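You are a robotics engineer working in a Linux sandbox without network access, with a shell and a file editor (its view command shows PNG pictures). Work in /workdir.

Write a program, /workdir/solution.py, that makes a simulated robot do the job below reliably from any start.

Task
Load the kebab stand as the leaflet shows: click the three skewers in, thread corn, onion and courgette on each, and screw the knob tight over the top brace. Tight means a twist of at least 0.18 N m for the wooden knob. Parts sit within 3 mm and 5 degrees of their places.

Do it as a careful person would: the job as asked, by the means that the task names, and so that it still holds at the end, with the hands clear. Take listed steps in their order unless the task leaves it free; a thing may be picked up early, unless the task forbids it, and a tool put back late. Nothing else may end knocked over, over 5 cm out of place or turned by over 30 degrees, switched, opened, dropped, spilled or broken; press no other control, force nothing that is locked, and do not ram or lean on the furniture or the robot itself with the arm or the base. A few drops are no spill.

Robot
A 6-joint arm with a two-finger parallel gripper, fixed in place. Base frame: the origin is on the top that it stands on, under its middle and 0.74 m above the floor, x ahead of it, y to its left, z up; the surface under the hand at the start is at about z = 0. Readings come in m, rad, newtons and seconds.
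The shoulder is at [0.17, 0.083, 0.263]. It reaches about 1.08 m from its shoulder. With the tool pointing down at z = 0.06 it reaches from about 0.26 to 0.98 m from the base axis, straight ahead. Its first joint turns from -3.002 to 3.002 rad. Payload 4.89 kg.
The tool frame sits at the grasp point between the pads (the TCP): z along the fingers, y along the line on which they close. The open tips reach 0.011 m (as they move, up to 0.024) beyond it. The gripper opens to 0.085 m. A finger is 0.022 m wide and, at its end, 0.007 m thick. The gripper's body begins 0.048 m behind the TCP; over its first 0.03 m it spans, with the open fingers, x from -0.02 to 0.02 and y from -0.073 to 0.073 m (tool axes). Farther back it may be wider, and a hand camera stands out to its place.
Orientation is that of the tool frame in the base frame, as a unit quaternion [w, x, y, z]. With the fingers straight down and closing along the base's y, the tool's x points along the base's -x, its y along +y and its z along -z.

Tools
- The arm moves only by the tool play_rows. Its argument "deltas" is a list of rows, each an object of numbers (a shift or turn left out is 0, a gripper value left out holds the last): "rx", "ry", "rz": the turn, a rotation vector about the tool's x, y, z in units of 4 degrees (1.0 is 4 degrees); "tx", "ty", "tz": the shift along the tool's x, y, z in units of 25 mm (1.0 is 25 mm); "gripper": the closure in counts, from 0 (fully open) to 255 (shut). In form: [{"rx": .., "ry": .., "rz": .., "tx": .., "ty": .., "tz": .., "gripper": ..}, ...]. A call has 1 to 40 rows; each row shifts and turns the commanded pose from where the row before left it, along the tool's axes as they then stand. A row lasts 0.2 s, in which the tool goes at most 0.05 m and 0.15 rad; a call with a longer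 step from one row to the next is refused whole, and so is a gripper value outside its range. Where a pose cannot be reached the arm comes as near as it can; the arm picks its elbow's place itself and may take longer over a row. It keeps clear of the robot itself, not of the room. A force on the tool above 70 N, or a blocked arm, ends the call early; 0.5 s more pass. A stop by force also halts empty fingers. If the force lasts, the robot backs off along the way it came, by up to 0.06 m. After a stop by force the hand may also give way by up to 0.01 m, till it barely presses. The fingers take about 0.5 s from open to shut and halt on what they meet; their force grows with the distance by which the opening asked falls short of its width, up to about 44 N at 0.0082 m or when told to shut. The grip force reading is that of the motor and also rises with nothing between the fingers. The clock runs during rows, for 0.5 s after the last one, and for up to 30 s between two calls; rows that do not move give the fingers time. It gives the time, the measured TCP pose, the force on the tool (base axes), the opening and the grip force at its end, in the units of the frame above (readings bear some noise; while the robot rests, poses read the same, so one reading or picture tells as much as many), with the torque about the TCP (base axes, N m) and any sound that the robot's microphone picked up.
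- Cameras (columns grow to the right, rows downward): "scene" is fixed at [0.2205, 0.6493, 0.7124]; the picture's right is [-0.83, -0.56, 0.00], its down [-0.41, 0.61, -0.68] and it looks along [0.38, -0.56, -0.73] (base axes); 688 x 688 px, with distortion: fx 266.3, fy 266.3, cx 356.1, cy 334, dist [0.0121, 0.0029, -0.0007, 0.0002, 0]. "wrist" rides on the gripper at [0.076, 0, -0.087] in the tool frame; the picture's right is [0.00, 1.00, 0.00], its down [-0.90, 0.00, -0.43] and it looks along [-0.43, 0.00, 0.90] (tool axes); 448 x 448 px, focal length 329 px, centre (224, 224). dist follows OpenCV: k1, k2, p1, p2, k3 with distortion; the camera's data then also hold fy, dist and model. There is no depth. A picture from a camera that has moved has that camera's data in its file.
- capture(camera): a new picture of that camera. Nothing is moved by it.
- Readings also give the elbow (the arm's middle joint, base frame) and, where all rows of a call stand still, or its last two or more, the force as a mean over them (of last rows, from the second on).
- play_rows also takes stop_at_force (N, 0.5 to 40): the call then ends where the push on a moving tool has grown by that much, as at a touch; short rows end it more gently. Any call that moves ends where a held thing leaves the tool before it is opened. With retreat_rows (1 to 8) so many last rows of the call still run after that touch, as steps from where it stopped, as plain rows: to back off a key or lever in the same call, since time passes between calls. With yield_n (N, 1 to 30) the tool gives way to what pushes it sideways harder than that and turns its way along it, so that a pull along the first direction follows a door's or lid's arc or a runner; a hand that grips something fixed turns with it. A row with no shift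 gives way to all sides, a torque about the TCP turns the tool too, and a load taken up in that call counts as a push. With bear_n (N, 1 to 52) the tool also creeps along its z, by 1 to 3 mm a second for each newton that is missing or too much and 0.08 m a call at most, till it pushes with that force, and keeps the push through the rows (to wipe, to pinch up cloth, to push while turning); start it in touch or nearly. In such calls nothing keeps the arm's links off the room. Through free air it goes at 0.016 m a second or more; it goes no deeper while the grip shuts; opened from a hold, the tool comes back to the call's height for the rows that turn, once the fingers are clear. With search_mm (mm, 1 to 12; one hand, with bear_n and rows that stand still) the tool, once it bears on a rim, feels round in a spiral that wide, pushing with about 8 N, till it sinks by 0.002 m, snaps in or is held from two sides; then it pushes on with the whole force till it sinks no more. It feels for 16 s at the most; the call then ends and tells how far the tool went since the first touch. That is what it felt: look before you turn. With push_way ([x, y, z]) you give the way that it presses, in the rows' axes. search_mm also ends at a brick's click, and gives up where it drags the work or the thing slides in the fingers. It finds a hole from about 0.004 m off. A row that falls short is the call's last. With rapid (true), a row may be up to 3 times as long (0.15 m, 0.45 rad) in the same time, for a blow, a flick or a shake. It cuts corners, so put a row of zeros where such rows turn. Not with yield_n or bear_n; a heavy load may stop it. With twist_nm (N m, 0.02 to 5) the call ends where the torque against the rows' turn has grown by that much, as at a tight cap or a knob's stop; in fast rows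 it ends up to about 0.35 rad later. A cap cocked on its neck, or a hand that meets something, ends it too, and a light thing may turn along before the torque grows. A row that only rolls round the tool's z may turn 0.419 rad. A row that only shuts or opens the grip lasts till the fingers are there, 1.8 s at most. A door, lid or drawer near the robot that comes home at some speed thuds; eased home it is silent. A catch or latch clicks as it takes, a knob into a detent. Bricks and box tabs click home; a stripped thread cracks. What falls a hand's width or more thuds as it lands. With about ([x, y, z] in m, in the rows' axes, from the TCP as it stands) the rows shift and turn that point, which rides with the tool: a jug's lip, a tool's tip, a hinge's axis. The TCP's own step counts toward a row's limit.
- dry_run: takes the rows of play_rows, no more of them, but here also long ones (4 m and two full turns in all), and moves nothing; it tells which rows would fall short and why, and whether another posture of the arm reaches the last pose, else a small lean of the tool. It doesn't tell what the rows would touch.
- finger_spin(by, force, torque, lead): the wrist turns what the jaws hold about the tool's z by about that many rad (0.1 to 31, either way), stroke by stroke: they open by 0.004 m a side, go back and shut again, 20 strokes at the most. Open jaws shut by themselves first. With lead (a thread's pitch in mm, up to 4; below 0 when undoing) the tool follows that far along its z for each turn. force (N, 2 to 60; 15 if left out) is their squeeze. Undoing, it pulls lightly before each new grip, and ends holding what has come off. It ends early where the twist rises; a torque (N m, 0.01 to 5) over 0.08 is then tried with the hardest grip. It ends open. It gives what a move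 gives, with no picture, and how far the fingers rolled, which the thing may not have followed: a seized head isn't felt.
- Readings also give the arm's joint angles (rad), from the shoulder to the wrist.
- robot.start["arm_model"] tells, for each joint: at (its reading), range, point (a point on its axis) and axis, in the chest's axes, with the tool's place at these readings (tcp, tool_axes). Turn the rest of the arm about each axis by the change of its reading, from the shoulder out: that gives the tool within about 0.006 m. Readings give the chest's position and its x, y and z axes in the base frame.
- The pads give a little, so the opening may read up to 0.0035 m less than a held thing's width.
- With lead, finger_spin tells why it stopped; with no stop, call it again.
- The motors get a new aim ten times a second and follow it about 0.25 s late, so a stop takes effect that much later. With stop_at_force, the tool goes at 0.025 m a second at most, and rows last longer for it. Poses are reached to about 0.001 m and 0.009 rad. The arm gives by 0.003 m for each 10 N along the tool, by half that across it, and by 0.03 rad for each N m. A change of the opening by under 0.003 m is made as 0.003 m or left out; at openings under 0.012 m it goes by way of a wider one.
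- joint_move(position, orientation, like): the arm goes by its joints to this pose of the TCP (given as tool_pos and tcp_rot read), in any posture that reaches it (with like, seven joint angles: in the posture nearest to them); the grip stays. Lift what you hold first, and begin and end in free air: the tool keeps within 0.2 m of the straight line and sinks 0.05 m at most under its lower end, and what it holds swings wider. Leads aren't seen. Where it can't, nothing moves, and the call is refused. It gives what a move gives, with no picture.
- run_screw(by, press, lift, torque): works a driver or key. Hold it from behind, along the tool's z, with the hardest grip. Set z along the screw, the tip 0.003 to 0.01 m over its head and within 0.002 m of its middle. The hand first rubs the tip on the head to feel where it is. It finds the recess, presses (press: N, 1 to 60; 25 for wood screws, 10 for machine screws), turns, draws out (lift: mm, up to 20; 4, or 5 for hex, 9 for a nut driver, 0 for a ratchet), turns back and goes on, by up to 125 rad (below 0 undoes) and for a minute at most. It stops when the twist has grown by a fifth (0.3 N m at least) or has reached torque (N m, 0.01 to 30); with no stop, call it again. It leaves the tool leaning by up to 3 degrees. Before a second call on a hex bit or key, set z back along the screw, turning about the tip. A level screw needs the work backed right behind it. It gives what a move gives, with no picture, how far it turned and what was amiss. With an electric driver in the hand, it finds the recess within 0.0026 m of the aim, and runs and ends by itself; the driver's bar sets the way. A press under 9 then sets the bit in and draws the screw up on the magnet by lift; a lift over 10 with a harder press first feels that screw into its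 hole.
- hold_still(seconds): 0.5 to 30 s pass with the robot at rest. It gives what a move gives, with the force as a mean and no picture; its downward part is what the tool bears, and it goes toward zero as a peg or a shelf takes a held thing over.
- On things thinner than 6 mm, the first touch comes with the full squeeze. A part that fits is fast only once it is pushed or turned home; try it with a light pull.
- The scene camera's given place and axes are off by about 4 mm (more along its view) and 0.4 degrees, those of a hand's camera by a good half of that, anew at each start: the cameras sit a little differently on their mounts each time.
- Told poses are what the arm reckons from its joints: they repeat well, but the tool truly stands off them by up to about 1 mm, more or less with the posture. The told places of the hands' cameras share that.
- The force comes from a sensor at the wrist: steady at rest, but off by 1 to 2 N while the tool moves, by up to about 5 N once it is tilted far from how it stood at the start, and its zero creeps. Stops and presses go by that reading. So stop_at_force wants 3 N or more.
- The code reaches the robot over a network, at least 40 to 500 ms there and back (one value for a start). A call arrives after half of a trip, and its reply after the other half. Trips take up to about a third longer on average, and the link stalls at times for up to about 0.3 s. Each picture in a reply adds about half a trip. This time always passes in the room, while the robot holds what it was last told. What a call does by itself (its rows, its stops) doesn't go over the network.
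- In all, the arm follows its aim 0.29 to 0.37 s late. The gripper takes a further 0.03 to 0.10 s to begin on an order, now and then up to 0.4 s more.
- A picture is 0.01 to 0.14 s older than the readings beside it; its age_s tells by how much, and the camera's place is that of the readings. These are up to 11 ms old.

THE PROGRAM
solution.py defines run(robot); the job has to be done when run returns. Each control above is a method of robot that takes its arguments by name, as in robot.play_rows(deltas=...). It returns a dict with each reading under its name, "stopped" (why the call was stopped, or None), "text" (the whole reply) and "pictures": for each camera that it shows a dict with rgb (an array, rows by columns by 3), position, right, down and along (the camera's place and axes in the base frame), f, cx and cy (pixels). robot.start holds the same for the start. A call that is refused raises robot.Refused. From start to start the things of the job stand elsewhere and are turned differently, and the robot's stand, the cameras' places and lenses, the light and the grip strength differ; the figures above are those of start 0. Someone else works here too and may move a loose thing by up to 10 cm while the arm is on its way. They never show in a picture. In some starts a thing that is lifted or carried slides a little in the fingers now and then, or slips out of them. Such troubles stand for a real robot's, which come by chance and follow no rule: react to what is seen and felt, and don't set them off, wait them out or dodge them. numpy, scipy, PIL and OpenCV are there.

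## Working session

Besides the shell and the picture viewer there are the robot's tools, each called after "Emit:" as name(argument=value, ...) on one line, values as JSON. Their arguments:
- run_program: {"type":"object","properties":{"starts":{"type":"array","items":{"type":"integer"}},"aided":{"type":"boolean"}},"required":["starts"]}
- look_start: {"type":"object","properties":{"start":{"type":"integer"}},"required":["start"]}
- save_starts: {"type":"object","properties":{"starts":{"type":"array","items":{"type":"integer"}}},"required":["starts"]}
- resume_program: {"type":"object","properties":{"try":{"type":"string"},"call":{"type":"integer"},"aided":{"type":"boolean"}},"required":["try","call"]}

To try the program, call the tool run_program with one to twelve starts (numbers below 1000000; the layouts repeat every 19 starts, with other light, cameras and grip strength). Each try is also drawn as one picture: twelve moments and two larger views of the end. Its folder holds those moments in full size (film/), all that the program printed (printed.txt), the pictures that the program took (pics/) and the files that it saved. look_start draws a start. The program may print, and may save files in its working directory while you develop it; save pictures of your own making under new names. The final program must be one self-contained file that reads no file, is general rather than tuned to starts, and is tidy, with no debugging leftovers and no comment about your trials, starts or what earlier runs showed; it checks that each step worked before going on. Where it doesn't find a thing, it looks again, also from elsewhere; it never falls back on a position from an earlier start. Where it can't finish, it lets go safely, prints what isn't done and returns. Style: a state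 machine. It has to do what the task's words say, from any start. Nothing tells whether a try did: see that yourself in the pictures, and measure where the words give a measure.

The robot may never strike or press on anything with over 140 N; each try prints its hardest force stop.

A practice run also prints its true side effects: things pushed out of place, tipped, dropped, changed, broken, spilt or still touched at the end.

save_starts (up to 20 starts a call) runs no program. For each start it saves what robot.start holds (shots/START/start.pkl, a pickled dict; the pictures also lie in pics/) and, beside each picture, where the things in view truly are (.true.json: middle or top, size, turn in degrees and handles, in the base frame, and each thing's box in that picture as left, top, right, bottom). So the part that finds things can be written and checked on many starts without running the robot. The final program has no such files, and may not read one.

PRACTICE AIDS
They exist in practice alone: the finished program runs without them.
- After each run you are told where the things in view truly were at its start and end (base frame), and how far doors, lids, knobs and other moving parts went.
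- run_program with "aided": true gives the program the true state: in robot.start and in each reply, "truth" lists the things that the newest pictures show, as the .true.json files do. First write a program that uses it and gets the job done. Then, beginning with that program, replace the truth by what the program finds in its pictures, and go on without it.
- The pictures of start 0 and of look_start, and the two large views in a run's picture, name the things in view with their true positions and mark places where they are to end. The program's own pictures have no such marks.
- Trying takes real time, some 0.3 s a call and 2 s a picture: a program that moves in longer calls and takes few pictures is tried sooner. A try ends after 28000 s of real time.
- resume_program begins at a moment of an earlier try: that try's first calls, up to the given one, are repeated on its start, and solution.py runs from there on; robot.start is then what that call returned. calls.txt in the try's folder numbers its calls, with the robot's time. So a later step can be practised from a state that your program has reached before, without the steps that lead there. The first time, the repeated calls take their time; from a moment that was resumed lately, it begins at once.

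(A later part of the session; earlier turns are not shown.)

Emit:
run_program(starts=[63,64,65,66,67,68,69,70,71,72])

```text
start 63: the program ran to its end; ended at 861 s after 446 calls; force stops 0; side effects: none; picture: runs/046_start63/film.png
truly, at the start (base frame, m): kebab stand middle [0.325, 0.684, 0.078], turned -87.0 degrees; corn wheel middle [0.221, 0.509, 0.023], turned -113.0 degrees; corn wheel middle [0.106, 0.581, 0.015], turned 145.0 degrees; corn wheel middle [0.366, 0.468, 0.023], turned -170.0 degrees; onion slice middle [0.05, 0.402, 0.012], turned -134.0 degrees; onion slice middle [0.384, 0.267, 0.012], turned 112.0 degrees; onion slice middle [0.179, 0.714, 0.012], turned -60.0 degrees; courgette slice middle [0.018, 0.489, 0.014], turned 16.0 degrees; courgette slice middle [0.395, 0.385, 0.022], turned -94.0 degrees; courgette slice middle [0.313, 0.394, 0.022], turned -166.0 degrees; top brace middle [0.05, 0.832, 0.009], turned -26.0 degrees; steel skewer middle [0.287, 0.836, 0.078], turned -93.0 degrees; steel skewer middle [0.342, 0.833, 0.078], turned -93.0 degrees; steel skewer middle [0.397, 0.831, 0.078], turned -93.0 degrees; wooden knob middle [0.312, 0.954, 0.016], turned 92.0 degrees; knurled nut middle [0.385, 0.19, 0.008], turned -90.0 degrees
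truly, at the end (base frame, m): kebab stand middle [0.325, 0.685, 0.078], turned -87.0 degrees; corn wheel middle [0.349, 0.732, 0.049], turned 78.0 degrees; corn wheel middle [0.272, 0.681, 0.049], turned 60.0 degrees; corn wheel middle [0.354, 0.64, 0.049], turned -115.0 degrees; onion slice middle [0.349, 0.732, 0.076], turned 33.0 degrees; onion slice middle [0.354, 0.64, 0.076], turned -174.0 degrees; onion slice middle [0.271, 0.681, 0.076], turned -169.0 degrees; courgette slice middle [0.271, 0.681, 0.102], turned -79.0 degrees; courgette slice middle [0.354, 0.641, 0.102], turned -30.0 degrees; courgette slice middle [0.349, 0.732, 0.102], turned 30.0 degrees; top brace middle [0.312, 0.684, 0.138], turned -88.0 degrees; steel skewer middle [0.349, 0.732, 0.08], turned 90.0 degrees; steel skewer middle [0.354, 0.64, 0.08], turned -20.0 degrees; steel skewer middle [0.272, 0.682, 0.08], turned -159.0 degrees; wooden knob middle [0.325, 0.685, 0.163], turned -175.0 degrees; leaflet middle [0.548, 0.611, 0.133], turned -87.0 degrees
The stand is loaded; the knob was tightened to 0.36 N m.

start 64: the program ran to its end; ended at 949 s after 447 calls; force stops 0; side effects: none; picture: runs/046_start64/film.png
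truly, at the start (base frame, m): kebab stand middle [0.625, -0.299, 0.078], turned 174.0 degrees; corn wheel middle [0.627, -0.111, 0.015], turned 61.0 degrees; corn wheel middle [0.33, -0.372, 0.023], turned -3.0 degrees; corn wheel middle [0.524, -0.122, 0.015], turned -12.0 degrees; onion slice middle [0.228, -0.429, 0.012], turned -37.0 degrees; onion slice middle [0.261, -0.22, 0.012], turned 106.0 degrees; onion slice middle [0.453, -0.302, 0.02], turned 131.0 degrees; courgette slice middle [0.419, -0.423, 0.014], turned -95.0 degrees; courgette slice middle [0.375, -0.086, 0.014], turned -100.0 degrees; courgette slice middle [0.47, -0.224, 0.022], turned 24.0 degrees; top brace middle [0.852, -0.149, 0.009], turned 145.0 degrees; steel skewer middle [0.767, -0.308, 0.078], turned 180.0 degrees; steel skewer middle [0.767, -0.363, 0.078], turned 180.0 degrees; steel skewer middle [0.767, -0.418, 0.078], turned 180.0 degrees; wooden knob middle [0.874, -0.262, 0.016], turned -20.0 degrees; vegetable board middle [0.403, -0.28, 0.004], turned -180.0 degrees
truly, at the end (base frame, m): kebab stand middle [0.625, -0.299, 0.078], turned 175.0 degrees; corn wheel middle [0.629, -0.246, 0.049], turned -16.0 degrees; corn wheel middle [0.669, -0.329, 0.049], turned -162.0 degrees; corn wheel middle [0.577, -0.321, 0.049], turned 29.0 degrees; onion slice middle [0.669, -0.329, 0.076], turned -168.0 degrees; onion slice middle [0.577, -0.321, 0.076], turned 134.0 degrees; onion slice middle [0.63, -0.246, 0.076], turned 79.0 degrees; courgette slice middle [0.577, -0.321, 0.102], turned -1.0 degrees; courgette slice middle [0.63, -0.245, 0.102], turned -175.0 degrees; courgette slice middle [0.669, -0.33, 0.102], turned -151.0 degrees; top brace middle [0.626,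 -0.285, 0.138], turned 174.0 degrees; steel skewer middle [0.629, -0.246, 0.08], turned 104.0 degrees; steel skewer middle [0.668, -0.329, 0.08], turned 25.0 degrees; steel skewer middle [0.577, -0.321, 0.08], turned -75.0 degrees; wooden knob middle [0.625, -0.299, 0.163], turned 96.0 degrees; leaflet middle [0.605, -0.564, 0.133], turned -180.0 degrees
grasp: the fingers closed to 0.0379 m on the corn wheel
The stand is loaded; the knob was tightened to 0.36 N m.

start 65: the program ran to its end; ended at 963 s after 523 calls; force stops 0; side effects: none; picture: runs/046_start65/film.png
truly, at the start (base frame, m): kebab stand middle [0.683, -0.289, 0.078], turned -180.0 degrees; corn wheel middle [0.336, -0.349, 0.021], turned 41.0 degrees; corn wheel middle [0.519, -0.029, 0.015], turned -56.0 degrees; corn wheel middle [0.552, -0.403, 0.021], turned -92.0 degrees; onion slice middle [0.44, -0.077, 0.012], turned 119.0 degrees; onion slice middle [0.462, -0.411, 0.016], turned -133.0 degrees; onion slice middle [0.329, -0.442, 0.012], turned 68.0 degrees; courgette slice middle [0.34, -0.112, 0.014], turned 30.0 degrees; courgette slice middle [0.817, -0.209, 0.014], turned -10.0 degrees; courgette slice middle [0.398, -0.274, 0.022], turned 114.0 degrees; top brace middle [0.952, -0.342, 0.009], turned 153.0 degrees; steel skewer middle [0.815, -0.292, 0.078], turned -177.0 degrees; steel skewer middle [0.818, -0.347, 0.078], turned -177.0 degrees; steel skewer middle [0.82, -0.402, 0.078], turned -177.0 degrees; wooden knob middle [0.674, -0.098, 0.016], turned -18.0 degrees; vegetable board middle [0.453, -0.28, 0.004], turned -180.0 degrees
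truly, at the end (base frame, m): kebab stand middle [0.682, -0.289, 0.078], turned -180.0 degrees; corn wheel middle [0.728, -0.316, 0.049], turned -109.0 degrees; corn wheel middle [0.682, -0.236, 0.049], turned -147.0 degrees; corn wheel middle [0.636, -0.316, 0.049], turned 26.0 degrees; onion slice middle [0.681, -0.236, 0.076], turned 54.0 degrees; onion slice middle [0.636, -0.316, 0.076], turned -41.0 degrees; onion slice middle [0.728, -0.315, 0.076], turned -56.0 degrees; courgette slice middle [0.681, -0.236, 0.102], turned -41.0 degrees; courgette slice middle [0.636, -0.317, 0.102], turned 113.0 degrees; courgette slice middle [0.729, -0.316, 0.102], turned -47.0 degrees; top brace middle [0.682, -0.276, 0.138], turned 179.0 degrees; steel skewer middle [0.636, -0.316, 0.08], turned -130.0 degrees; steel skewer middle [0.682, -0.236, 0.08], turned 134.0 degrees; steel skewer middle [0.728, -0.316, 0.08], turned 23.0 degrees; wooden knob middle [0.682, -0.289, 0.163], turned 84.0 degrees; leaflet middle [0.635, -0.559, 0.133], turned -179.0 degrees
carry: the part has slipped out
grasp: the part has slipped out
carry: the part has slipped out
The stand is loaded; the knob was tightened to 0.33 N m.

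start 66: the program ran to its end; ended at 994 s after 466 calls; force stops 0; side effects: none; picture: runs/046_start66/film.png
truly, at the start (base frame, m): kebab stand middle [0.581, -0.28, 0.078], turned 177.0 degrees; corn wheel middle [0.343, -0.275, 0.023], turned 149.0 degrees; corn wheel middle [0.32, -0.027, 0.015], turned -129.0 degrees; corn wheel middle [0.563, -0.084, 0.015], turned -54.0 degrees; onion slice middle [0.236, -0.2, 0.018], turned 62.0 degrees; onion slice middle [0.525, -0.421, 0.012], turned -25.0 degrees; onion slice middle [0.434, -0.087, 0.012], turned 64.0 degrees; courgette slice middle [0.226, -0.32, 0.018], turned 123.0 degrees; courgette slice middle [0.447, -0.272, 0.022], turned -116.0 degrees; courgette slice middle [0.403, -0.387, 0.022], turned -138.0 degrees; top brace middle [0.788, -0.166, 0.009], turned 39.0 degrees; steel skewer middle [0.76, -0.3, 0.078], turned 176.0 degrees; steel skewer middle [0.756, -0.354, 0.078], turned 176.0 degrees; steel skewer middle [0.752, -0.409, 0.078], turned 176.0 degrees; wooden knob middle [0.67, -0.089, 0.016], turned 89.0 degrees; vegetable board middle [0.353, -0.28, 0.004], turned 180.0 degrees
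truly, at the end (base frame, m): kebab stand middle [0.581, -0.279, 0.078], turned 177.0 degrees; corn wheel middle [0.584, -0.225, 0.049], turned 93.0 degrees; corn wheel middle [0.533, -0.303, 0.049], turned -89.0 degrees; corn wheel middle [0.625, -0.308, 0.049], turned 118.0 degrees; onion slice middle [0.584, -0.226, 0.076], turned 140.0 degrees; onion slice middle [0.533, -0.303, 0.076], turned 64.0 degrees; onion slice middle [0.625, -0.308, 0.076], turned -132.0 degrees; courgette slice middle [0.533, -0.303, 0.102], turned -155.0 degrees; courgette slice middle [0.584, -0.225, 0.102], turned -167.0 degrees; courgette slice middle [0.626, -0.308, 0.102], turned 71.0 degrees; top brace middle [0.592, -0.286, 0.138], turned 56.0 degrees; steel skewer middle [0.583, -0.226, 0.08], turned 101.0 degrees; steel skewer middle [0.625, -0.308, 0.08], turned 22.0 degrees; steel skewer middle [0.533, -0.303, 0.08], turned -158.0 degrees; wooden knob middle [0.581, -0.279, 0.163], turned -175.0 degrees; leaflet middle [0.555, -0.564, 0.133], turned 180.0 degrees
carry: the part has slipped out
The stand is loaded; the knob was tightened to 0.39 N m.

start 67: the program ran to its end; ended at 1105 s after 491 calls; force stops 0; side effects: none; picture: runs/046_start67/film.png
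truly, at the start (base frame, m): kebab stand middle [0.579, -0.288, 0.078], turned 175.0 degrees; corn wheel middle [0.549, -0.059, 0.015], turned -45.0 degrees; corn wheel middle [0.248, -0.494, 0.015], turned 155.0 degrees; corn wheel middle [0.428, -0.06, 0.015], turned 33.0 degrees; onion slice middle [0.274, -0.07, 0.012], turned -7.0 degrees; onion slice middle [0.342, -0.338, 0.02], turned -67.0 degrees; onion slice middle [0.465, -0.427, 0.012], turned 178.0 degrees; courgette slice middle [0.526, -0.427, 0.014], turned -164.0 degrees; courgette slice middle [0.727, -0.222, 0.014], turned -65.0 degrees; courgette slice middle [0.263, -0.26, 0.022], turned 144.0 degrees; top brace middle [0.82, -0.083, 0.009], turned 123.0 degrees; steel skewer middle [0.752, -0.309, 0.078], turned 173.0 degrees; steel skewer middle [0.745, -0.363, 0.078], turned 173.0 degrees; steel skewer middle [0.739, -0.418, 0.078], turned 173.0 degrees; wooden knob middle [0.863, -0.379, 0.016], turned -80.0 degrees; leaflet middle [0.555, -0.564, 0.133], turned -180.0 degrees
truly, at the end (base frame, m): kebab stand middle [0.578, -0.288, 0.078], turned 175.0 degrees; corn wheel middle [0.53, -0.311, 0.049], turned -12.0 degrees; corn wheel middle [0.582, -0.235, 0.049], turned 125.0 degrees; corn wheel middle [0.622, -0.319, 0.049], turned -168.0 degrees; onion slice middle [0.582, -0.235, 0.076], turned -84.0 degrees; onion slice middle [0.622, -0.319, 0.076], turned 139.0 degrees; onion slice middle [0.53, -0.311, 0.076], turned -118.0 degrees; courgette slice middle [0.53, -0.311, 0.102], turned -87.0 degrees; courgette slice middle [0.622, -0.319, 0.102], turned 112.0 degrees; courgette slice middle [0.582, -0.235, 0.102], turned 98.0 degrees; top brace middle [0.589, -0.296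, 0.138], turned 54.0 degrees; steel skewer middle [0.583, -0.235, 0.08], turned 99.0 degrees; steel skewer middle [0.622, -0.318, 0.08], turned 19.0 degrees; steel skewer middle [0.53, -0.311, 0.08], turned -75.0 degrees; wooden knob middle [0.578, -0.288, 0.163], turned 18.0 degrees; leaflet middle [0.555, -0.564, 0.133], turned -180.0 degrees
carry: the part has slipped out
The stand is loaded; the knob was tightened to 0.34 N m.

start 68: the program ran to its end; ended at 1176 s after 558 calls; force stops 0; side effects: none; picture: runs/046_start68/film.png
truly, at the start (base frame, m): kebab stand middle [0.632, -0.294, 0.078], turned -179.0 degrees; corn wheel middle [0.614, -0.082, 0.015], turned 82.0 degrees; corn wheel middle [0.3, -0.275, 0.023], turned 15.0 degrees; corn wheel middle [0.292, -0.471, 0.015], turned 96.0 degrees; onion slice middle [0.276, -0.161, 0.019], turned 2.0 degrees; onion slice middle [0.508, -0.059, 0.012], turned 156.0 degrees; onion slice middle [0.616, -0.428, 0.012], turned -80.0 degrees; courgette slice middle [0.365, -0.376, 0.022], turned 11.0 degrees; courgette slice middle [0.269, -0.349, 0.022], turned -119.0 degrees; courgette slice middle [0.535, -0.156, 0.014], turned 75.0 degrees; top brace middle [0.894, -0.16, 0.009], turned -13.0 degrees; steel skewer middle [0.767, -0.301, 0.078], turned -176.0 degrees; steel skewer middle [0.771, -0.356, 0.078], turned -176.0 degrees; steel skewer middle [0.775, -0.411, 0.078], turned -176.0 degrees; wooden knob middle [0.709, -0.052, 0.016], turned -35.0 degrees; vegetable board middle [0.375, -0.282, 0.004], turned 175.0 degrees
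truly, at the end (base frame, m): kebab stand middle [0.632, -0.294, 0.078], turned -179.0 degrees; corn wheel middle [0.631, -0.24, 0.049], turned 53.0 degrees; corn wheel middle [0.679, -0.32, 0.049], turned -129.0 degrees; corn wheel middle [0.586, -0.321, 0.049], turned -176.0 degrees; onion slice middle [0.632, -0.241, 0.076], turned 78.0 degrees; onion slice middle [0.679, -0.319, 0.076], turned -32.0 degrees; onion slice middle [0.587, -0.322, 0.076], turned 65.0 degrees; courgette slice middle [0.586, -0.322, 0.102], turned 9.0 degrees; courgette slice middle [0.679, -0.32, 0.102], turned 101.0 degrees; courgette slice middle [0.63, -0.241, 0.102], turned 9.0 degrees; top brace middle [0.62, -0.3, 0.138], turned -60.0 degrees; steel skewer middle [0.631, -0.241, 0.08], turned 94.0 degrees; steel skewer middle [0.678, -0.319, 0.08], turned 28.0 degrees; steel skewer middle [0.587, -0.321, 0.08], turned -83.0 degrees; wooden knob middle [0.632, -0.294, 0.163], turned 58.0 degrees; leaflet middle [0.605, -0.564, 0.133], turned 180.0 degrees
carry: the part has slipped out
carry: the part has slipped out
carry: the part has slipped out
The stand is loaded; the knob was tightened to 0.33 N m.

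start 69: the program ran to its end; ended at 856 s after 488 calls; force stops 0; side effects: none; picture: runs/046_start69/film.png
truly, at the start (base frame, m): kebab stand middle [0.625, -0.28, 0.078], turned -180.0 degrees; corn wheel middle [0.478, -0.204, 0.023], turned 180.0 degrees; corn wheel middle [0.281, -0.269, 0.02], turned -147.0 degrees; corn wheel middle [0.274, -0.191, 0.019], turned -128.0 degrees; onion slice middle [0.388, -0.185, 0.02], turned -90.0 degrees; onion slice middle [0.573, -0.09, 0.012], turned 91.0 degrees; onion slice middle [0.471, -0.103, 0.012], turned -134.0 degrees; courgette slice middle [0.409, -0.264, 0.022], turned -26.0 degrees; courgette slice middle [0.317, -0.458, 0.014], turned 57.0 degrees; courgette slice middle [0.213, -0.381, 0.014], turned -168.0 degrees; top brace middle [0.852, -0.18, 0.009], turned -125.0 degrees; steel skewer middle [0.766, -0.314, 0.078], turned -157.0 degrees; steel skewer middle [0.787, -0.365, 0.078], turned -157.0 degrees; steel skewer middle [0.809, -0.415, 0.078], turned -157.0 degrees; vegetable board middle [0.403, -0.28, 0.004], turned 180.0 degrees; beef sausage middle [0.168, -0.235, 0.02], turned -90.0 degrees
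truly, at the end (base frame, m): kebab stand middle [0.625, -0.279, 0.078], turned -180.0 degrees; corn wheel middle [0.671, -0.305, 0.049], turned 16.0 degrees; corn wheel middle [0.579, -0.305, 0.049], turned -99.0 degrees; corn wheel middle [0.624, -0.226, 0.049], turned 168.0 degrees; onion slice middle [0.624, -0.225, 0.076], turned -151.0 degrees; onion slice middle [0.671, -0.306, 0.076], turned -94.0 degrees; onion slice middle [0.578, -0.306, 0.076], turned -92.0 degrees; courgette slice middle [0.578, -0.305, 0.102], turned 44.0 degrees; courgette slice middle [0.671, -0.305, 0.102], turned -91.0 degrees; courgette slice middle [0.624, -0.226, 0.102], turned 171.0 degrees; top brace middle [0.625, -0.266, 0.138], turned 179.0 degrees; steel skewer middle [0.579, -0.306, 0.08], turned -106.0 degrees; steel skewer middle [0.624, -0.226, 0.08], turned 138.0 degrees; steel skewer middle [0.671, -0.305, 0.08], turned 30.0 degrees; wooden knob middle [0.625, -0.279, 0.163], turned -103.0 degrees; leaflet middle [0.604, -0.566, 0.133], turned 179.0 degrees
approach: the place is out of reach
The stand is loaded; the knob was tightened to 0.39 N m.

start 70: the program ran to its end; ended at 772 s after 455 calls; force stops 0; side effects: none; picture: runs/046_start70/film.png
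truly, at the start (base frame, m): kebab stand middle [0.683, -0.323, 0.078], turned 179.0 degrees; corn wheel middle [0.701, -0.086, 0.015], turned -100.0 degrees; corn wheel middle [0.379, -0.15, 0.019], turned -144.0 degrees; corn wheel middle [0.541, -0.12, 0.015], turned 145.0 degrees; onion slice middle [0.457, -0.221, 0.02], turned 143.0 degrees; onion slice middle [0.505, -0.04, 0.012], turned -124.0 degrees; onion slice middle [0.52, -0.43, 0.012], turned -9.0 degrees; courgette slice middle [0.308, -0.411, 0.014], turned -20.0 degrees; courgette slice middle [0.362, -0.257, 0.022], turned 171.0 degrees; courgette slice middle [0.39, -0.465, 0.014], turned 104.0 degrees; top brace middle [0.932, -0.2, 0.009], turned 18.0 degrees; steel skewer middle [0.82, -0.295, 0.078], turned 180.0 degrees; steel skewer middle [0.82, -0.35, 0.078], turned 180.0 degrees; steel skewer middle [0.82, -0.405, 0.078], turned 180.0 degrees; wooden knob middle [0.947, -0.432, 0.016], turned 95.0 degrees; vegetable board middle [0.453, -0.28, 0.004], turned 180.0 degrees
truly, at the end (base frame, m): kebab stand middle [0.682, -0.322, 0.078], turned 179.0 degrees; corn wheel middle [0.728, -0.349, 0.049], turned 70.0 degrees; corn wheel middle [0.636, -0.348, 0.049], turned -92.0 degrees; corn wheel middle [0.682, -0.268, 0.049], turned 62.0 degrees; onion slice middle [0.728, -0.348, 0.076], turned -24.0 degrees; onion slice middle [0.683, -0.268, 0.076], turned 160.0 degrees; onion slice middle [0.635, -0.348, 0.076], turned 108.0 degrees; courgette slice middle [0.682, -0.269, 0.102], turned -51.0 degrees; courgette slice middle [0.727, -0.349, 0.102], turned 12.0 degrees; courgette slice middle [0.636, -0.348, 0.102], turned -177.0 degrees; top brace middle [0.67, -0.328, 0.138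], turned -62.0 degrees; steel skewer middle [0.683, -0.269, 0.08], turned 107.0 degrees; steel skewer middle [0.728, -0.349, 0.08], turned 29.0 degrees; steel skewer middle [0.636, -0.348, 0.08], turned -80.0 degrees; wooden knob middle [0.682, -0.322, 0.163], turned -166.0 degrees; leaflet middle [0.67, -0.566, 0.133], turned -180.0 degrees
The stand is loaded; the knob was tightened to 0.40 N m.

start 71: the program ran to its end; ended at 740 s after 448 calls; force stops 0; side effects: none; picture: runs/046_start71/film.png
truly, at the start (base frame, m): kebab stand middle [0.214, 0.589, 0.078], turned 89.0 degrees; corn wheel middle [0.424, 0.293, 0.015], turned -57.0 degrees; corn wheel middle [0.382, 0.648, 0.015], turned -106.0 degrees; corn wheel middle [0.412, 0.565, 0.015], turned 133.0 degrees; onion slice middle [0.273, 0.456, 0.02], turned -26.0 degrees; onion slice middle [0.226, 0.209, 0.012], turned 88.0 degrees; onion slice middle [0.369, 0.16, 0.012], turned 79.0 degrees; courgette slice middle [0.144, 0.362, 0.022], turned 120.0 degrees; courgette slice middle [0.284, 0.371, 0.022], turned 73.0 degrees; courgette slice middle [0.347, 0.453, 0.022], turned 114.0 degrees; top brace middle [0.109, 0.807, 0.009], turned -158.0 degrees; steel skewer middle [0.306, 0.762, 0.078], turned -106.0 degrees; steel skewer middle [0.358, 0.747, 0.078], turned -106.0 degrees; steel skewer middle [0.411, 0.732, 0.078], turned -106.0 degrees; wooden knob middle [0.299, 0.832, 0.016], turned 135.0 degrees; vegetable board middle [0.25, 0.361, 0.004], turned -93.0 degrees
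truly, at the end (base frame, m): kebab stand middle [0.213, 0.588, 0.078], turned 89.0 degrees; corn wheel middle [0.267, 0.587, 0.049], turned 79.0 degrees; corn wheel middle [0.186, 0.543, 0.049], turned -53.0 degrees; corn wheel middle [0.188, 0.635, 0.049], turned 44.0 degrees; onion slice middle [0.186, 0.542, 0.076], turned -14.0 degrees; onion slice middle [0.187, 0.635, 0.076], turned -60.0 degrees; onion slice middle [0.267, 0.587, 0.076], turned -117.0 degrees; courgette slice middle [0.185, 0.543, 0.102], turned 98.0 degrees; courgette slice middle [0.267, 0.587, 0.102], turned -169.0 degrees; courgette slice middle [0.187, 0.635, 0.102], turned -7.0 degrees; top brace middle [0.207, 0.6, 0.138], turned -153.0 degrees; steel skewer middle [0.188, 0.635, 0.08], turned 124.0 degrees; steel skewer middle [0.266, 0.587, 0.08], turned 43.0 degrees; steel skewer middle [0.186, 0.543, 0.08], turned -38.0 degrees; wooden knob middle [0.213, 0.588, 0.163], turned -108.0 degrees; skewer block middle [0.358, 0.747, 0.012], turned -106.0 degrees
plug_in: the part has slipped out
The stand is loaded; the knob was tightened to 0.38 N m.

start 72: the program ran to its end; ended at 825 s after 473 calls; force stops 0; side effects: none; picture: runs/046_start72/film.png
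truly, at the start (base frame, m): kebab stand middle [0.573, -0.294, 0.078], turned -180.0 degrees; corn wheel middle [0.707, -0.19, 0.015], turned -155.0 degrees; corn wheel middle [0.213, -0.259, 0.015], turned 179.0 degrees; corn wheel middle [0.308, -0.406, 0.02], turned 18.0 degrees; onion slice middle [0.424, -0.096, 0.012], turned -3.0 degrees; onion slice middle [0.228, -0.182, 0.016], turned -68.0 degrees; onion slice middle [0.33, -0.291, 0.02], turned 42.0 degrees; courgette slice middle [0.553, -0.101, 0.014], turned 62.0 degrees; courgette slice middle [0.428, -0.28, 0.022], turned -60.0 degrees; courgette slice middle [0.242, -0.452, 0.014], turned -179.0 degrees; top brace middle [0.823, -0.113, 0.009], turned -162.0 degrees; steel skewer middle [0.718, -0.29, 0.078], turned -168.0 degrees; steel skewer middle [0.73, -0.344, 0.078], turned -168.0 degrees; steel skewer middle [0.741, -0.398, 0.078], turned -168.0 degrees; wooden knob middle [0.622, -0.087, 0.016], turned -36.0 degrees; knurled nut middle [0.09, -0.385, 0.008], turned -180.0 degrees
truly, at the end (base frame, m): kebab stand middle [0.572, -0.292, 0.078], turned -180.0 degrees; corn wheel middle [0.618, -0.318, 0.049], turned 12.0 degrees; corn wheel middle [0.526, -0.32, 0.049], turned -144.0 degrees; corn wheel middle [0.572, -0.239, 0.049], turned -56.0 degrees; onion slice middle [0.618, -0.319, 0.076], turned 154.0 degrees; onion slice middle [0.526, -0.32, 0.076], turned -165.0 degrees; onion slice middle [0.572, -0.239, 0.076], turned 19.0 degrees; courgette slice middle [0.619, -0.319, 0.102], turned -138.0 degrees; courgette slice middle [0.526, -0.32, 0.102], turned 10.0 degrees; courgette slice middle [0.572, -0.239, 0.102], turned 163.0 degrees; top brace middle [0.572, -0.279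, 0.138], turned 179.0 degrees; steel skewer middle [0.572, -0.239, 0.08], turned 124.0 degrees; steel skewer middle [0.618, -0.319, 0.08], turned 13.0 degrees; steel skewer middle [0.526, -0.319, 0.08], turned -70.0 degrees; wooden knob middle [0.572, -0.292, 0.163], turned 65.0 degrees; leaflet middle [0.581, -0.554, 0.133], turned 176.0 degrees
grasp: the fingers closed to 0.0376 m on the onion slice
examine: a close look did not show the onion slice
The stand is loaded; the knob was tightened to 0.33 N m.
```

View /workdir/runs/046_start68/film.png

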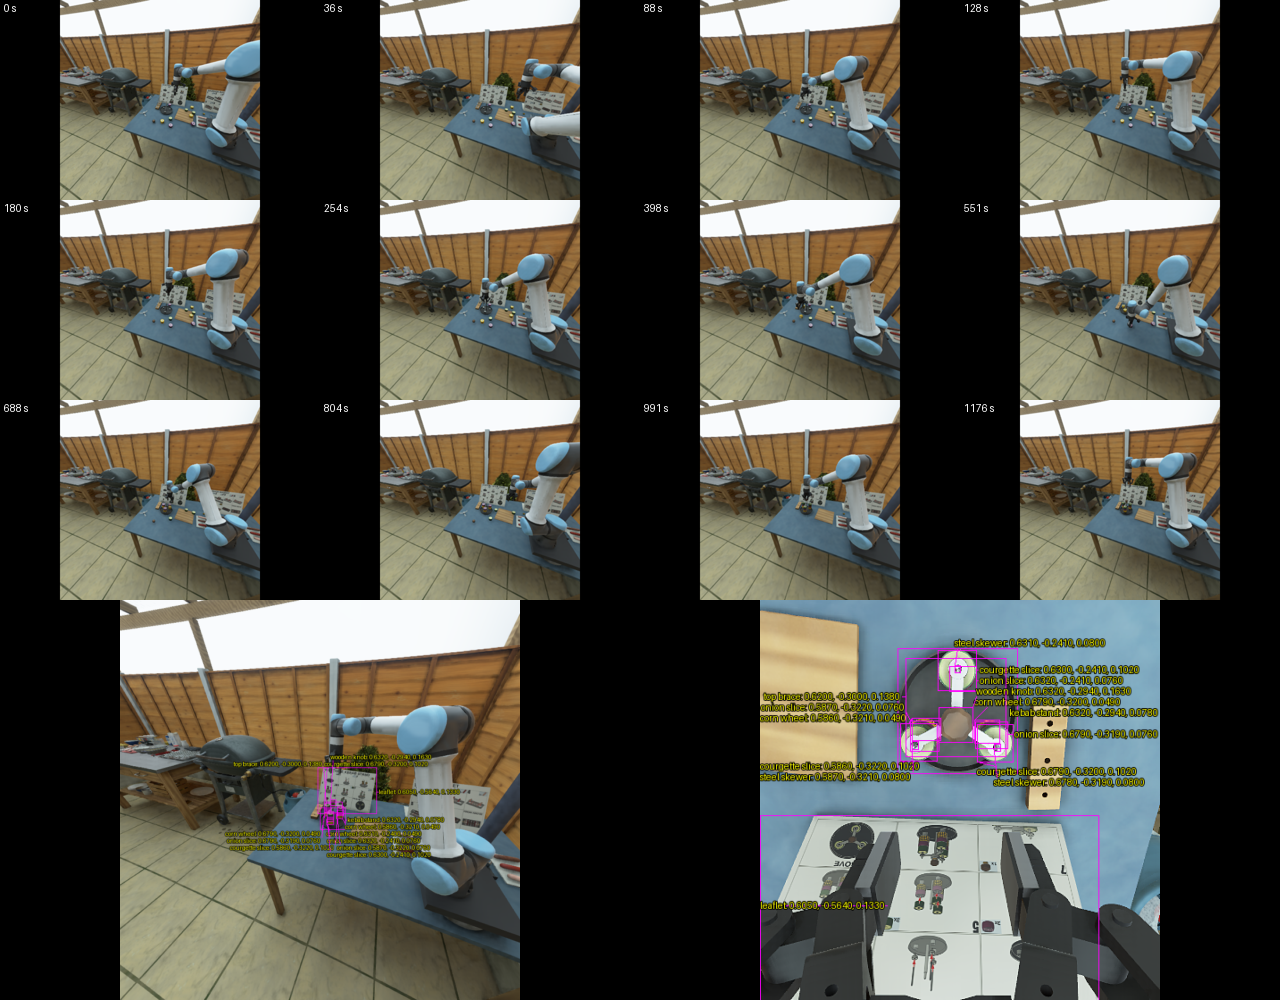

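```bash
cd /workdir && ls runs/046_start68 runs/046_start68/film && cat runs/046_start68/printed.txt && tail -5 runs/046_start68/calls.txt | cut -c1-200; cp solution.py dev/final_046.py
```

```text
runs/046_start68:
calls.txt
film
film.png
pics
printed.txt
solution.py

runs/046_start68/film:
00_0s.png
01_36s.png
02_88s.png
03_128s.png
04_180s.png
05_254s.png
06_398s.png
07_551s.png
08_688s.png
09_804s.png
10_991s.png
11_1176s.png
carry: the part has slipped out
carry: the part has slipped out
carry: the part has slipped out
The stand is loaded; the knob was tightened to 0.33 N m.
554 1170.2 s play_rows
555 1170.7 s dry_run
556 1172.7 s play_rows
557 1173.2 s capture
558 1175.6 s play_rows
```

Emit:
run_program(starts=[73,74,75,76,77,78,79,80,81])

```text
start 73: the program ran to its end; ended at 693 s after 438 calls; force stops 0; side effects: none; picture: runs/047_start73/film.png
truly, at the start (base frame, m): kebab stand middle [0.626, -0.283, 0.078], turned 180.0 degrees; corn wheel middle [0.602, -0.416, 0.015], turned -78.0 degrees; corn wheel middle [0.404, -0.258, 0.023], turned 179.0 degrees; corn wheel middle [0.409, -0.33, 0.023], turned 166.0 degrees; onion slice middle [0.329, -0.172, 0.018], turned 61.0 degrees; onion slice middle [0.562, -0.148, 0.012], turned -3.0 degrees; onion slice middle [0.342, -0.399, 0.02], turned 95.0 degrees; courgette slice middle [0.418, -0.197, 0.022], turned 0.0 degrees; courgette slice middle [0.5, -0.396, 0.022], turned -93.0 degrees; courgette slice middle [0.261, -0.364, 0.014], turned 178.0 degrees; top brace middle [0.851, -0.176, 0.009], turned -107.0 degrees; steel skewer middle [0.775, -0.317, 0.078], turned -149.0 degrees; steel skewer middle [0.803, -0.364, 0.078], turned -149.0 degrees; steel skewer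 middle [0.831, -0.411, 0.078], turned -149.0 degrees; wooden knob middle [0.752, -0.158, 0.016], turned -18.0 degrees; vegetable board middle [0.405, -0.294, 0.004], turned 179.0 degrees
truly, at the end (base frame, m): kebab stand middle [0.625, -0.283, 0.078], turned -180.0 degrees; corn wheel middle [0.579, -0.309, 0.049], turned -1.0 degrees; corn wheel middle [0.625, -0.229, 0.049], turned 152.0 degrees; corn wheel middle [0.671, -0.309, 0.049], turned 11.0 degrees; onion slice middle [0.671, -0.31, 0.076], turned -104.0 degrees; onion slice middle [0.625, -0.229, 0.076], turned -73.0 degrees; onion slice middle [0.58, -0.309, 0.076], turned 174.0 degrees; courgette slice middle [0.625, -0.229, 0.102], turned -59.0 degrees; courgette slice middle [0.579, -0.31, 0.102], turned -10.0 degrees; courgette slice middle [0.671, -0.31, 0.102], turned 39.0 degrees; top brace middle [0.625, -0.269, 0.138], turned 179.0 degrees; steel skewer middle [0.625, -0.23, 0.08], turned 140.0 degrees; steel skewer middle [0.671, -0.309, 0.08], turned 50.0 degrees; steel skewer middle [0.579, -0.309, 0.08], turned -84.0 degrees; wooden knob middle [0.625, -0.283, 0.163], turned 80.0 degrees; leaflet middle [0.605, -0.564, 0.133], turned 180.0 degrees
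The stand is loaded; the knob was tightened to 0.36 N m.

start 74: the program ran to its end; ended at 999 s after 476 calls; force stops 0; side effects: none; picture: runs/047_start74/film.png
truly, at the start (base frame, m): kebab stand middle [0.724, -0.267, 0.078], turned -178.0 degrees; corn wheel middle [0.578, -0.204, 0.023], turned 180.0 degrees; corn wheel middle [0.376, -0.283, 0.019], turned -93.0 degrees; corn wheel middle [0.543, -0.051, 0.015], turned 92.0 degrees; onion slice middle [0.664, -0.079, 0.012], turned -24.0 degrees; onion slice middle [0.448, -0.244, 0.02], turned 173.0 degrees; onion slice middle [0.371, -0.453, 0.012], turned 49.0 degrees; courgette slice middle [0.559, -0.122, 0.014], turned 134.0 degrees; courgette slice middle [0.72, -0.413, 0.014], turned 101.0 degrees; courgette slice middle [0.393, -0.162, 0.019], turned -24.0 degrees; top brace middle [0.917, -0.147, 0.009], turned 6.0 degrees; steel skewer middle [0.873, -0.3, 0.078], turned -174.0 degrees; steel skewer middle [0.88, -0.355, 0.078], turned -174.0 degrees; steel skewer middle [0.886, -0.409, 0.078], turned -174.0 degrees; wooden knob middle [1.026, -0.25, 0.016], turned -3.0 degrees; knurled nut middle [0.24, -0.385, 0.008], turned 180.0 degrees
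truly, at the end (base frame, m): kebab stand middle [0.723, -0.268, 0.078], turned -179.0 degrees; corn wheel middle [0.77, -0.293, 0.049], turned 8.0 degrees; corn wheel middle [0.677, -0.296, 0.049], turned -40.0 degrees; corn wheel middle [0.721, -0.215, 0.049], turned 32.0 degrees; onion slice middle [0.722, -0.215, 0.076], turned -99.0 degrees; onion slice middle [0.77, -0.293, 0.076], turned 12.0 degrees; onion slice middle [0.677, -0.296, 0.076], turned 140.0 degrees; courgette slice middle [0.769, -0.293, 0.102], turned -54.0 degrees; courgette slice middle [0.678, -0.296, 0.102], turned -75.0 degrees; courgette slice middle [0.721, -0.215, 0.102], turned -88.0 degrees; top brace middle [0.711, -0.274, 0.138], turned -60.0 degrees; steel skewer middle [0.721, -0.215, 0.08], turned 117.0 degrees; steel skewer middle [0.769, -0.293, 0.08], turned 27.0 degrees; steel skewer middle [0.677, -0.295, 0.08], turned -48.0 degrees; wooden knob middle [0.723, -0.268, 0.163], turned 96.0 degrees; leaflet middle [0.717, -0.565, 0.133], turned -179.0 degrees
seat_brace: the top brace did not go into its place
The stand is loaded; the knob was tightened to 0.39 N m.

start 75: the program ran to its end; ended at 788 s after 433 calls; force stops 0; side effects: none; picture: runs/047_start75/film.png
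truly, at the start (base frame, m): kebab stand middle [0.575, -0.28, 0.078], turned 180.0 degrees; corn wheel middle [0.594, -0.42, 0.015], turned 7.0 degrees; corn wheel middle [0.379, -0.036, 0.015], turned -52.0 degrees; corn wheel middle [0.183, -0.426, 0.015], turned -148.0 degrees; onion slice middle [0.447, -0.349, 0.02], turned 176.0 degrees; onion slice middle [0.388, -0.206, 0.02], turned -30.0 degrees; onion slice middle [0.64, -0.151, 0.012], turned -76.0 degrees; courgette slice middle [0.516, -0.088, 0.014], turned -177.0 degrees; courgette slice middle [0.282, -0.431, 0.014], turned 8.0 degrees; courgette slice middle [0.439, -0.116, 0.014], turned 16.0 degrees; top brace middle [0.817, -0.148, 0.009], turned 86.0 degrees; steel skewer middle [0.745, -0.261, 0.078], turned 176.0 degrees; steel skewer middle [0.741, -0.316, 0.078], turned 176.0 degrees; steel skewer middle [0.738, -0.371, 0.078], turned 176.0 degrees; wooden knob middle [0.867, -0.347, 0.016], turned -175.0 degrees; skewer block middle [0.741, -0.316, 0.012], turned 176.0 degrees
truly, at the end (base frame, m): kebab stand middle [0.574, -0.28, 0.078], turned 180.0 degrees; corn wheel middle [0.528, -0.306, 0.049], turned 180.0 degrees; corn wheel middle [0.62, -0.307, 0.049], turned 123.0 degrees; corn wheel middle [0.574, -0.226, 0.049], turned -163.0 degrees; onion slice middle [0.527, -0.306, 0.076], turned -135.0 degrees; onion slice middle [0.62, -0.306, 0.076], turned 160.0 degrees; onion slice middle [0.574, -0.226, 0.076], turned -158.0 degrees; courgette slice middle [0.619, -0.306, 0.102], turned -8.0 degrees; courgette slice middle [0.528, -0.305, 0.102], turned 98.0 degrees; courgette slice middle [0.574, -0.226, 0.102], turned -54.0 degrees; top brace middle [0.585, -0.287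, 0.138], turned 59.0 degrees; steel skewer middle [0.528, -0.306, 0.08], turned -134.0 degrees; steel skewer middle [0.574, -0.227, 0.08], turned 136.0 degrees; steel skewer middle [0.62, -0.306, 0.08], turned 26.0 degrees; wooden knob middle [0.574, -0.28, 0.163], turned -64.0 degrees; leaflet middle [0.54, -0.558, 0.133], turned 179.0 degrees
The stand is loaded; the knob was tightened to 0.36 N m.

start 76: the program ran to its end; ended at 930 s after 677 calls; force stops 0; side effects: none; picture: runs/047_start76/film.png
truly, at the start (base frame, m): kebab stand middle [0.763, -0.137, 0.078], turned 0.0 degrees; corn wheel middle [0.411, -0.257, 0.023], turned -6.0 degrees; corn wheel middle [0.499, -0.251, 0.023], turned 140.0 degrees; corn wheel middle [0.612, -0.043, 0.015], turned 173.0 degrees; onion slice middle [0.441, -0.074, 0.012], turned 137.0 degrees; onion slice middle [0.476, -0.4, 0.02], turned 154.0 degrees; onion slice middle [0.494, -0.323, 0.02], turned -97.0 degrees; courgette slice middle [0.713, -0.369, 0.014], turned 21.0 degrees; courgette slice middle [0.794, -0.277, 0.014], turned 70.0 degrees; courgette slice middle [0.397, -0.381, 0.022], turned 5.0 degrees; top brace middle [0.932, -0.201, 0.009], turned -174.0 degrees; steel skewer middle [0.875, -0.311, 0.078], turned -175.0 degrees; steel skewer middle [0.879, -0.366, 0.078], turned -175.0 degrees; steel skewer middle [0.884, -0.421, 0.078], turned -175.0 degrees; wooden knob middle [0.948, -0.331, 0.016], turned 147.0 degrees; chorizo sausage middle [0.268, -0.175, 0.02], turned -85.0 degrees
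truly, at the end (base frame, m): kebab stand middle [0.763, -0.137, 0.078], turned 0.0 degrees; corn wheel middle [0.717, -0.11, 0.049], turned 9.0 degrees; corn wheel middle [0.763, -0.19, 0.049], turned -90.0 degrees; corn wheel middle [0.809, -0.11, 0.049], turned 28.0 degrees; onion slice middle [0.81, -0.11, 0.076], turned -6.0 degrees; onion slice middle [0.763, -0.191, 0.076], turned -84.0 degrees; onion slice middle [0.717, -0.11, 0.076], turned -94.0 degrees; courgette slice middle [0.809, -0.111, 0.102], turned -99.0 degrees; courgette slice middle [0.717, -0.11, 0.102], turned 60.0 degrees; courgette slice middle [0.763, -0.19, 0.102], turned 145.0 degrees; top brace middle [0.775, -0.13, 0.139], turned 120.0 degrees; steel skewer middle [0.718, -0.11, 0.08], turned 170.0 degrees; steel skewer middle [0.809, -0.11, 0.08], turned 75.0 degrees; steel skewer middle [0.763, -0.19, 0.08], turned -54.0 degrees; wooden knob middle [0.726, -0.155, 0.024], turned 142.0 degrees; skewer block middle [0.879, -0.366, 0.012], turned -175.0 degrees
carry: the part has slipped out
unscrew: the knob did not take the thread
survey: no knob was found
survey: no knob was found
examine: a close look did not show the knob
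survey: no knob was found
survey: no knob was found
Not done: knob

start 77: the program ran to its end; ended at 828 s after 420 calls; force stops 0; side effects: none; picture: runs/047_start77/film.png
truly, at the start (base frame, m): kebab stand middle [0.665, -0.276, 0.078], turned 180.0 degrees; corn wheel middle [0.45, -0.36, 0.023], turned 45.0 degrees; corn wheel middle [0.393, -0.018, 0.015], turned 108.0 degrees; corn wheel middle [0.433, -0.459, 0.015], turned -114.0 degrees; onion slice middle [0.53, -0.228, 0.02], turned 162.0 degrees; onion slice middle [0.585, -0.07, 0.012], turned -67.0 degrees; onion slice middle [0.349, -0.359, 0.02], turned -162.0 degrees; courgette slice middle [0.521, 0.008, 0.014], turned -142.0 degrees; courgette slice middle [0.867, -0.153, 0.014], turned 59.0 degrees; courgette slice middle [0.665, -0.081, 0.014], turned -24.0 degrees; top brace middle [0.93, -0.364, 0.009], turned 4.0 degrees; steel skewer middle [0.811, -0.28, 0.078], turned 177.0 degrees; steel skewer middle [0.808, -0.335, 0.078], turned 177.0 degrees; steel skewer middle [0.805, -0.39, 0.078], turned 177.0 degrees; wooden knob middle [0.919, -0.267, 0.016], turned -121.0 degrees; vegetable board middle [0.453, -0.28, 0.004], turned -180.0 degrees
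truly, at the end (base frame, m): kebab stand middle [0.665, -0.275, 0.078], turned 180.0 degrees; corn wheel middle [0.711, -0.302, 0.049], turned -122.0 degrees; corn wheel middle [0.665, -0.222, 0.049], turned 18.0 degrees; corn wheel middle [0.618, -0.302, 0.049], turned -40.0 degrees; onion slice middle [0.619, -0.302, 0.076], turned -140.0 degrees; onion slice middle [0.665, -0.222, 0.076], turned -149.0 degrees; onion slice middle [0.711, -0.302, 0.076], turned 52.0 degrees; courgette slice middle [0.665, -0.222, 0.102], turned 126.0 degrees; courgette slice middle [0.711, -0.302, 0.102], turned -128.0 degrees; courgette slice middle [0.618, -0.302, 0.102], turned 23.0 degrees; top brace middle [0.676, -0.282, 0.138], turned 58.0 degrees; steel skewer middle [0.665, -0.222, 0.08], turned 106.0 degrees; steel skewer middle [0.71, -0.302, 0.08], turned 26.0 degrees; steel skewer middle [0.618, -0.302, 0.08], turned -97.0 degrees; wooden knob middle [0.665, -0.275, 0.163], turned -13.0 degrees; leaflet middle [0.692, -0.56, 0.133], turned 180.0 degrees
The stand is loaded; the knob was tightened to 0.40 N m.

start 78: the program ran to its end; ended at 753 s after 450 calls; force stops 0; side effects: none; picture: runs/047_start78/film.png
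truly, at the start (base frame, m): kebab stand middle [0.625, -0.28, 0.078], turned -180.0 degrees; corn wheel middle [0.433, -0.236, 0.023], turned 100.0 degrees; corn wheel middle [0.266, -0.153, 0.015], turned 5.0 degrees; corn wheel middle [0.278, -0.274, 0.02], turned -78.0 degrees; onion slice middle [0.474, -0.406, 0.017], turned 25.0 degrees; onion slice middle [0.563, -0.423, 0.012], turned -31.0 degrees; onion slice middle [0.254, -0.381, 0.012], turned 164.0 degrees; courgette slice middle [0.281, -0.455, 0.014], turned -26.0 degrees; courgette slice middle [0.364, -0.346, 0.022], turned 165.0 degrees; courgette slice middle [0.332, -0.072, 0.014], turned -123.0 degrees; top brace middle [0.89, -0.25, 0.009], turned 141.0 degrees; steel skewer middle [0.765, -0.196, 0.078], turned 178.0 degrees; steel skewer middle [0.763, -0.251, 0.078], turned 178.0 degrees; steel skewer middle [0.761, -0.306, 0.078], turned 178.0 degrees; wooden knob middle [0.691, -0.143, 0.016], turned 153.0 degrees; leaflet middle [0.605, -0.564, 0.133], turned -180.0 degrees
truly, at the end (base frame, m): kebab stand middle [0.625, -0.28, 0.078], turned 180.0 degrees; corn wheel middle [0.671, -0.307, 0.049], turned -68.0 degrees; corn wheel middle [0.578, -0.306, 0.049], turned 60.0 degrees; corn wheel middle [0.624, -0.226, 0.049], turned -150.0 degrees; onion slice middle [0.625, -0.226, 0.076], turned 23.0 degrees; onion slice middle [0.579, -0.306, 0.076], turned 65.0 degrees; onion slice middle [0.671, -0.306, 0.076], turned 21.0 degrees; courgette slice middle [0.625, -0.226, 0.102], turned -54.0 degrees; courgette slice middle [0.671, -0.307, 0.102], turned 16.0 degrees; courgette slice middle [0.578, -0.306, 0.102], turned -81.0 degrees; top brace middle [0.625, -0.266, 0.138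], turned 179.0 degrees; steel skewer middle [0.579, -0.306, 0.08], turned -132.0 degrees; steel skewer middle [0.625, -0.227, 0.08], turned 138.0 degrees; steel skewer middle [0.67, -0.306, 0.08], turned 28.0 degrees; wooden knob middle [0.625, -0.28, 0.163], turned -109.0 degrees; leaflet middle [0.605, -0.564, 0.133], turned -180.0 degrees
The stand is loaded; the knob was tightened to 0.39 N m.

start 79: the program ran to its end; ended at 732 s after 453 calls; force stops 0; side effects: none; picture: runs/047_start79/film.png
truly, at the start (base frame, m): kebab stand middle [0.628, -0.334, 0.078], turned 171.0 degrees; corn wheel middle [0.474, -0.273, 0.023], turned -66.0 degrees; corn wheel middle [0.336, -0.322, 0.023], turned 169.0 degrees; corn wheel middle [0.36, -0.484, 0.015], turned -48.0 degrees; onion slice middle [0.279, -0.096, 0.012], turned 33.0 degrees; onion slice middle [0.365, -0.227, 0.02], turned -164.0 degrees; onion slice middle [0.465, -0.065, 0.012], turned 104.0 degrees; courgette slice middle [0.484, -0.377, 0.022], turned 92.0 degrees; courgette slice middle [0.631, -0.145, 0.014], turned -14.0 degrees; courgette slice middle [0.357, -0.087, 0.014], turned -32.0 degrees; top brace middle [0.762, -0.133, 0.009], turned 164.0 degrees; steel skewer middle [0.819, -0.278, 0.078], turned 163.0 degrees; steel skewer middle [0.802, -0.33, 0.078], turned 163.0 degrees; steel skewer middle [0.786, -0.383, 0.078], turned 163.0 degrees; wooden knob middle [0.905, -0.356, 0.016], turned 73.0 degrees
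truly, at the end (base frame, m): kebab stand middle [0.627, -0.333, 0.078], turned 171.0 degrees; corn wheel middle [0.636, -0.281, 0.049], turned -138.0 degrees; corn wheel middle [0.668, -0.365, 0.049], turned 13.0 degrees; corn wheel middle [0.578, -0.351, 0.049], turned 17.0 degrees; onion slice middle [0.578, -0.351, 0.076], turned 70.0 degrees; onion slice middle [0.636, -0.28, 0.076], turned 137.0 degrees; onion slice middle [0.668, -0.366, 0.076], turned -88.0 degrees; courgette slice middle [0.577, -0.351, 0.102], turned -137.0 degrees; courgette slice middle [0.636, -0.28, 0.102], turned -102.0 degrees; courgette slice middle [0.668, -0.366, 0.102], turned 150.0 degrees; top brace middle [0.629, -0.32, 0.138], turned 170.0 degrees; steel skewer middle [0.577, -0.352, 0.08], turned -156.0 degrees; steel skewer middle [0.635, -0.28, 0.08], turned 124.0 degrees; steel skewer middle [0.668, -0.366, 0.08], turned 24.0 degrees; wooden knob middle [0.627, -0.333, 0.163], turned 176.0 degrees; leaflet middle [0.643, -0.552, 0.133], turned 180.0 degrees
The stand is loaded; the knob was tightened to 0.34 N m.

start 80: the program ran to its end; ended at 812 s after 443 calls; force stops 0; side effects: none; picture: runs/047_start80/film.png
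truly, at the start (base frame, m): kebab stand middle [0.713, -0.129, 0.078], turned -72.0 degrees; corn wheel middle [0.682, -0.294, 0.015], turned -105.0 degrees; corn wheel middle [0.28, -0.432, 0.015], turned 134.0 degrees; corn wheel middle [0.366, -0.321, 0.023], turned 29.0 degrees; onion slice middle [0.353, -0.457, 0.012], turned -82.0 degrees; onion slice middle [0.387, -0.202, 0.02], turned -42.0 degrees; onion slice middle [0.608, -0.384, 0.012], turned 71.0 degrees; courgette slice middle [0.459, -0.148, 0.022], turned 176.0 degrees; courgette slice middle [0.687, -0.418, 0.014], turned 24.0 degrees; courgette slice middle [0.469, -0.428, 0.014], turned -84.0 degrees; top brace middle [0.921, -0.206, 0.009], turned 156.0 degrees; steel skewer middle [0.761, -0.293, 0.078], turned -171.0 degrees; steel skewer middle [0.77, -0.347, 0.078], turned -171.0 degrees; steel skewer middle [0.779, -0.402, 0.078], turned -171.0 degrees; wooden knob middle [0.895, -0.399, 0.016], turned 61.0 degrees; vegetable board middle [0.429, -0.255, 0.004], turned 170.0 degrees
truly, at the end (base frame, m): kebab stand middle [0.713, -0.128, 0.078], turned -72.0 degrees; corn wheel middle [0.662, -0.145, 0.049], turned -49.0 degrees; corn wheel middle [0.752, -0.163, 0.049], turned -30.0 degrees; corn wheel middle [0.723, -0.076, 0.049], turned -29.0 degrees; onion slice middle [0.662, -0.145, 0.076], turned -33.0 degrees; onion slice middle [0.752, -0.164, 0.076], turned 129.0 degrees; onion slice middle [0.723, -0.077, 0.076], turned 5.0 degrees; courgette slice middle [0.752, -0.164, 0.102], turned -25.0 degrees; courgette slice middle [0.663, -0.145, 0.102], turned 113.0 degrees; courgette slice middle [0.723, -0.077, 0.102], turned -104.0 degrees; top brace middle [0.716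, -0.115, 0.138], turned 167.0 degrees; steel skewer middle [0.662, -0.145, 0.08], turned -133.0 degrees; steel skewer middle [0.723, -0.076, 0.08], turned 126.0 degrees; steel skewer middle [0.752, -0.164, 0.08], turned 7.0 degrees; wooden knob middle [0.713, -0.128, 0.163], turned -158.0 degrees; skewer block middle [0.77, -0.347, 0.012], turned -171.0 degrees
The stand is loaded; the knob was tightened to 0.34 N m.

start 81: the program ran to its end; ended at 1025 s after 591 calls; force stops 0; side effects: none; picture: runs/047_start81/film.png
truly, at the start (base frame, m): kebab stand middle [0.728, -0.295, 0.078], turned -179.0 degrees; corn wheel middle [0.649, -0.021, 0.015], turned -123.0 degrees; corn wheel middle [0.453, -0.026, 0.015], turned 158.0 degrees; corn wheel middle [0.338, -0.398, 0.015], turned 105.0 degrees; onion slice middle [0.513, -0.377, 0.02], turned 163.0 degrees; onion slice middle [0.601, -0.221, 0.02], turned -93.0 degrees; onion slice middle [0.59, -0.406, 0.017], turned 1.0 degrees; courgette slice middle [0.719, -0.098, 0.014], turned -3.0 degrees; courgette slice middle [0.434, -0.302, 0.022], turned 21.0 degrees; courgette slice middle [0.442, -0.525, 0.014], turned 12.0 degrees; top brace middle [0.834, -0.104, 0.009], turned 70.0 degrees; steel skewer middle [0.865, -0.301, 0.078], turned -164.0 degrees; steel skewer middle [0.881, -0.354, 0.078], turned -164.0 degrees; steel skewer middle [0.896, -0.407, 0.078], turned -164.0 degrees; wooden knob middle [0.977, -0.357, 0.016], turned 92.0 degrees; leaflet middle [0.03, -0.564, 0.133], turned -180.0 degrees
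truly, at the end (base frame, m): kebab stand middle [0.727, -0.294, 0.078], turned -179.0 degrees; corn wheel middle [0.773, -0.319, 0.049], turned 40.0 degrees; corn wheel middle [0.726, -0.24, 0.049], turned 62.0 degrees; corn wheel middle [0.682, -0.321, 0.049], turned 180.0 degrees; onion slice middle [0.774, -0.319, 0.076], turned 5.0 degrees; onion slice middle [0.726, -0.24, 0.076], turned -160.0 degrees; onion slice middle [0.681, -0.322, 0.076], turned 123.0 degrees; courgette slice middle [0.726, -0.24, 0.102], turned -84.0 degrees; courgette slice middle [0.774, -0.32, 0.102], turned -137.0 degrees; courgette slice middle [0.681, -0.322, 0.102], turned 83.0 degrees; top brace middle [0.738, -0.301, 0.138], turned 60.0 degrees; steel skewer middle [0.726, -0.241, 0.08], turned 129.0 degrees; steel skewer middle [0.773, -0.32, 0.08], turned 27.0 degrees; steel skewer middle [0.682, -0.321, 0.08], turned -52.0 degrees; wooden knob middle [0.727, -0.294, 0.163], turned 95.0 degrees; leaflet middle [0.719, -0.563, 0.133], turned -179.0 degrees
carry: the part has slipped out
set_down: the part has slipped out
The stand is loaded; the knob was tightened to 0.36 N m.
```

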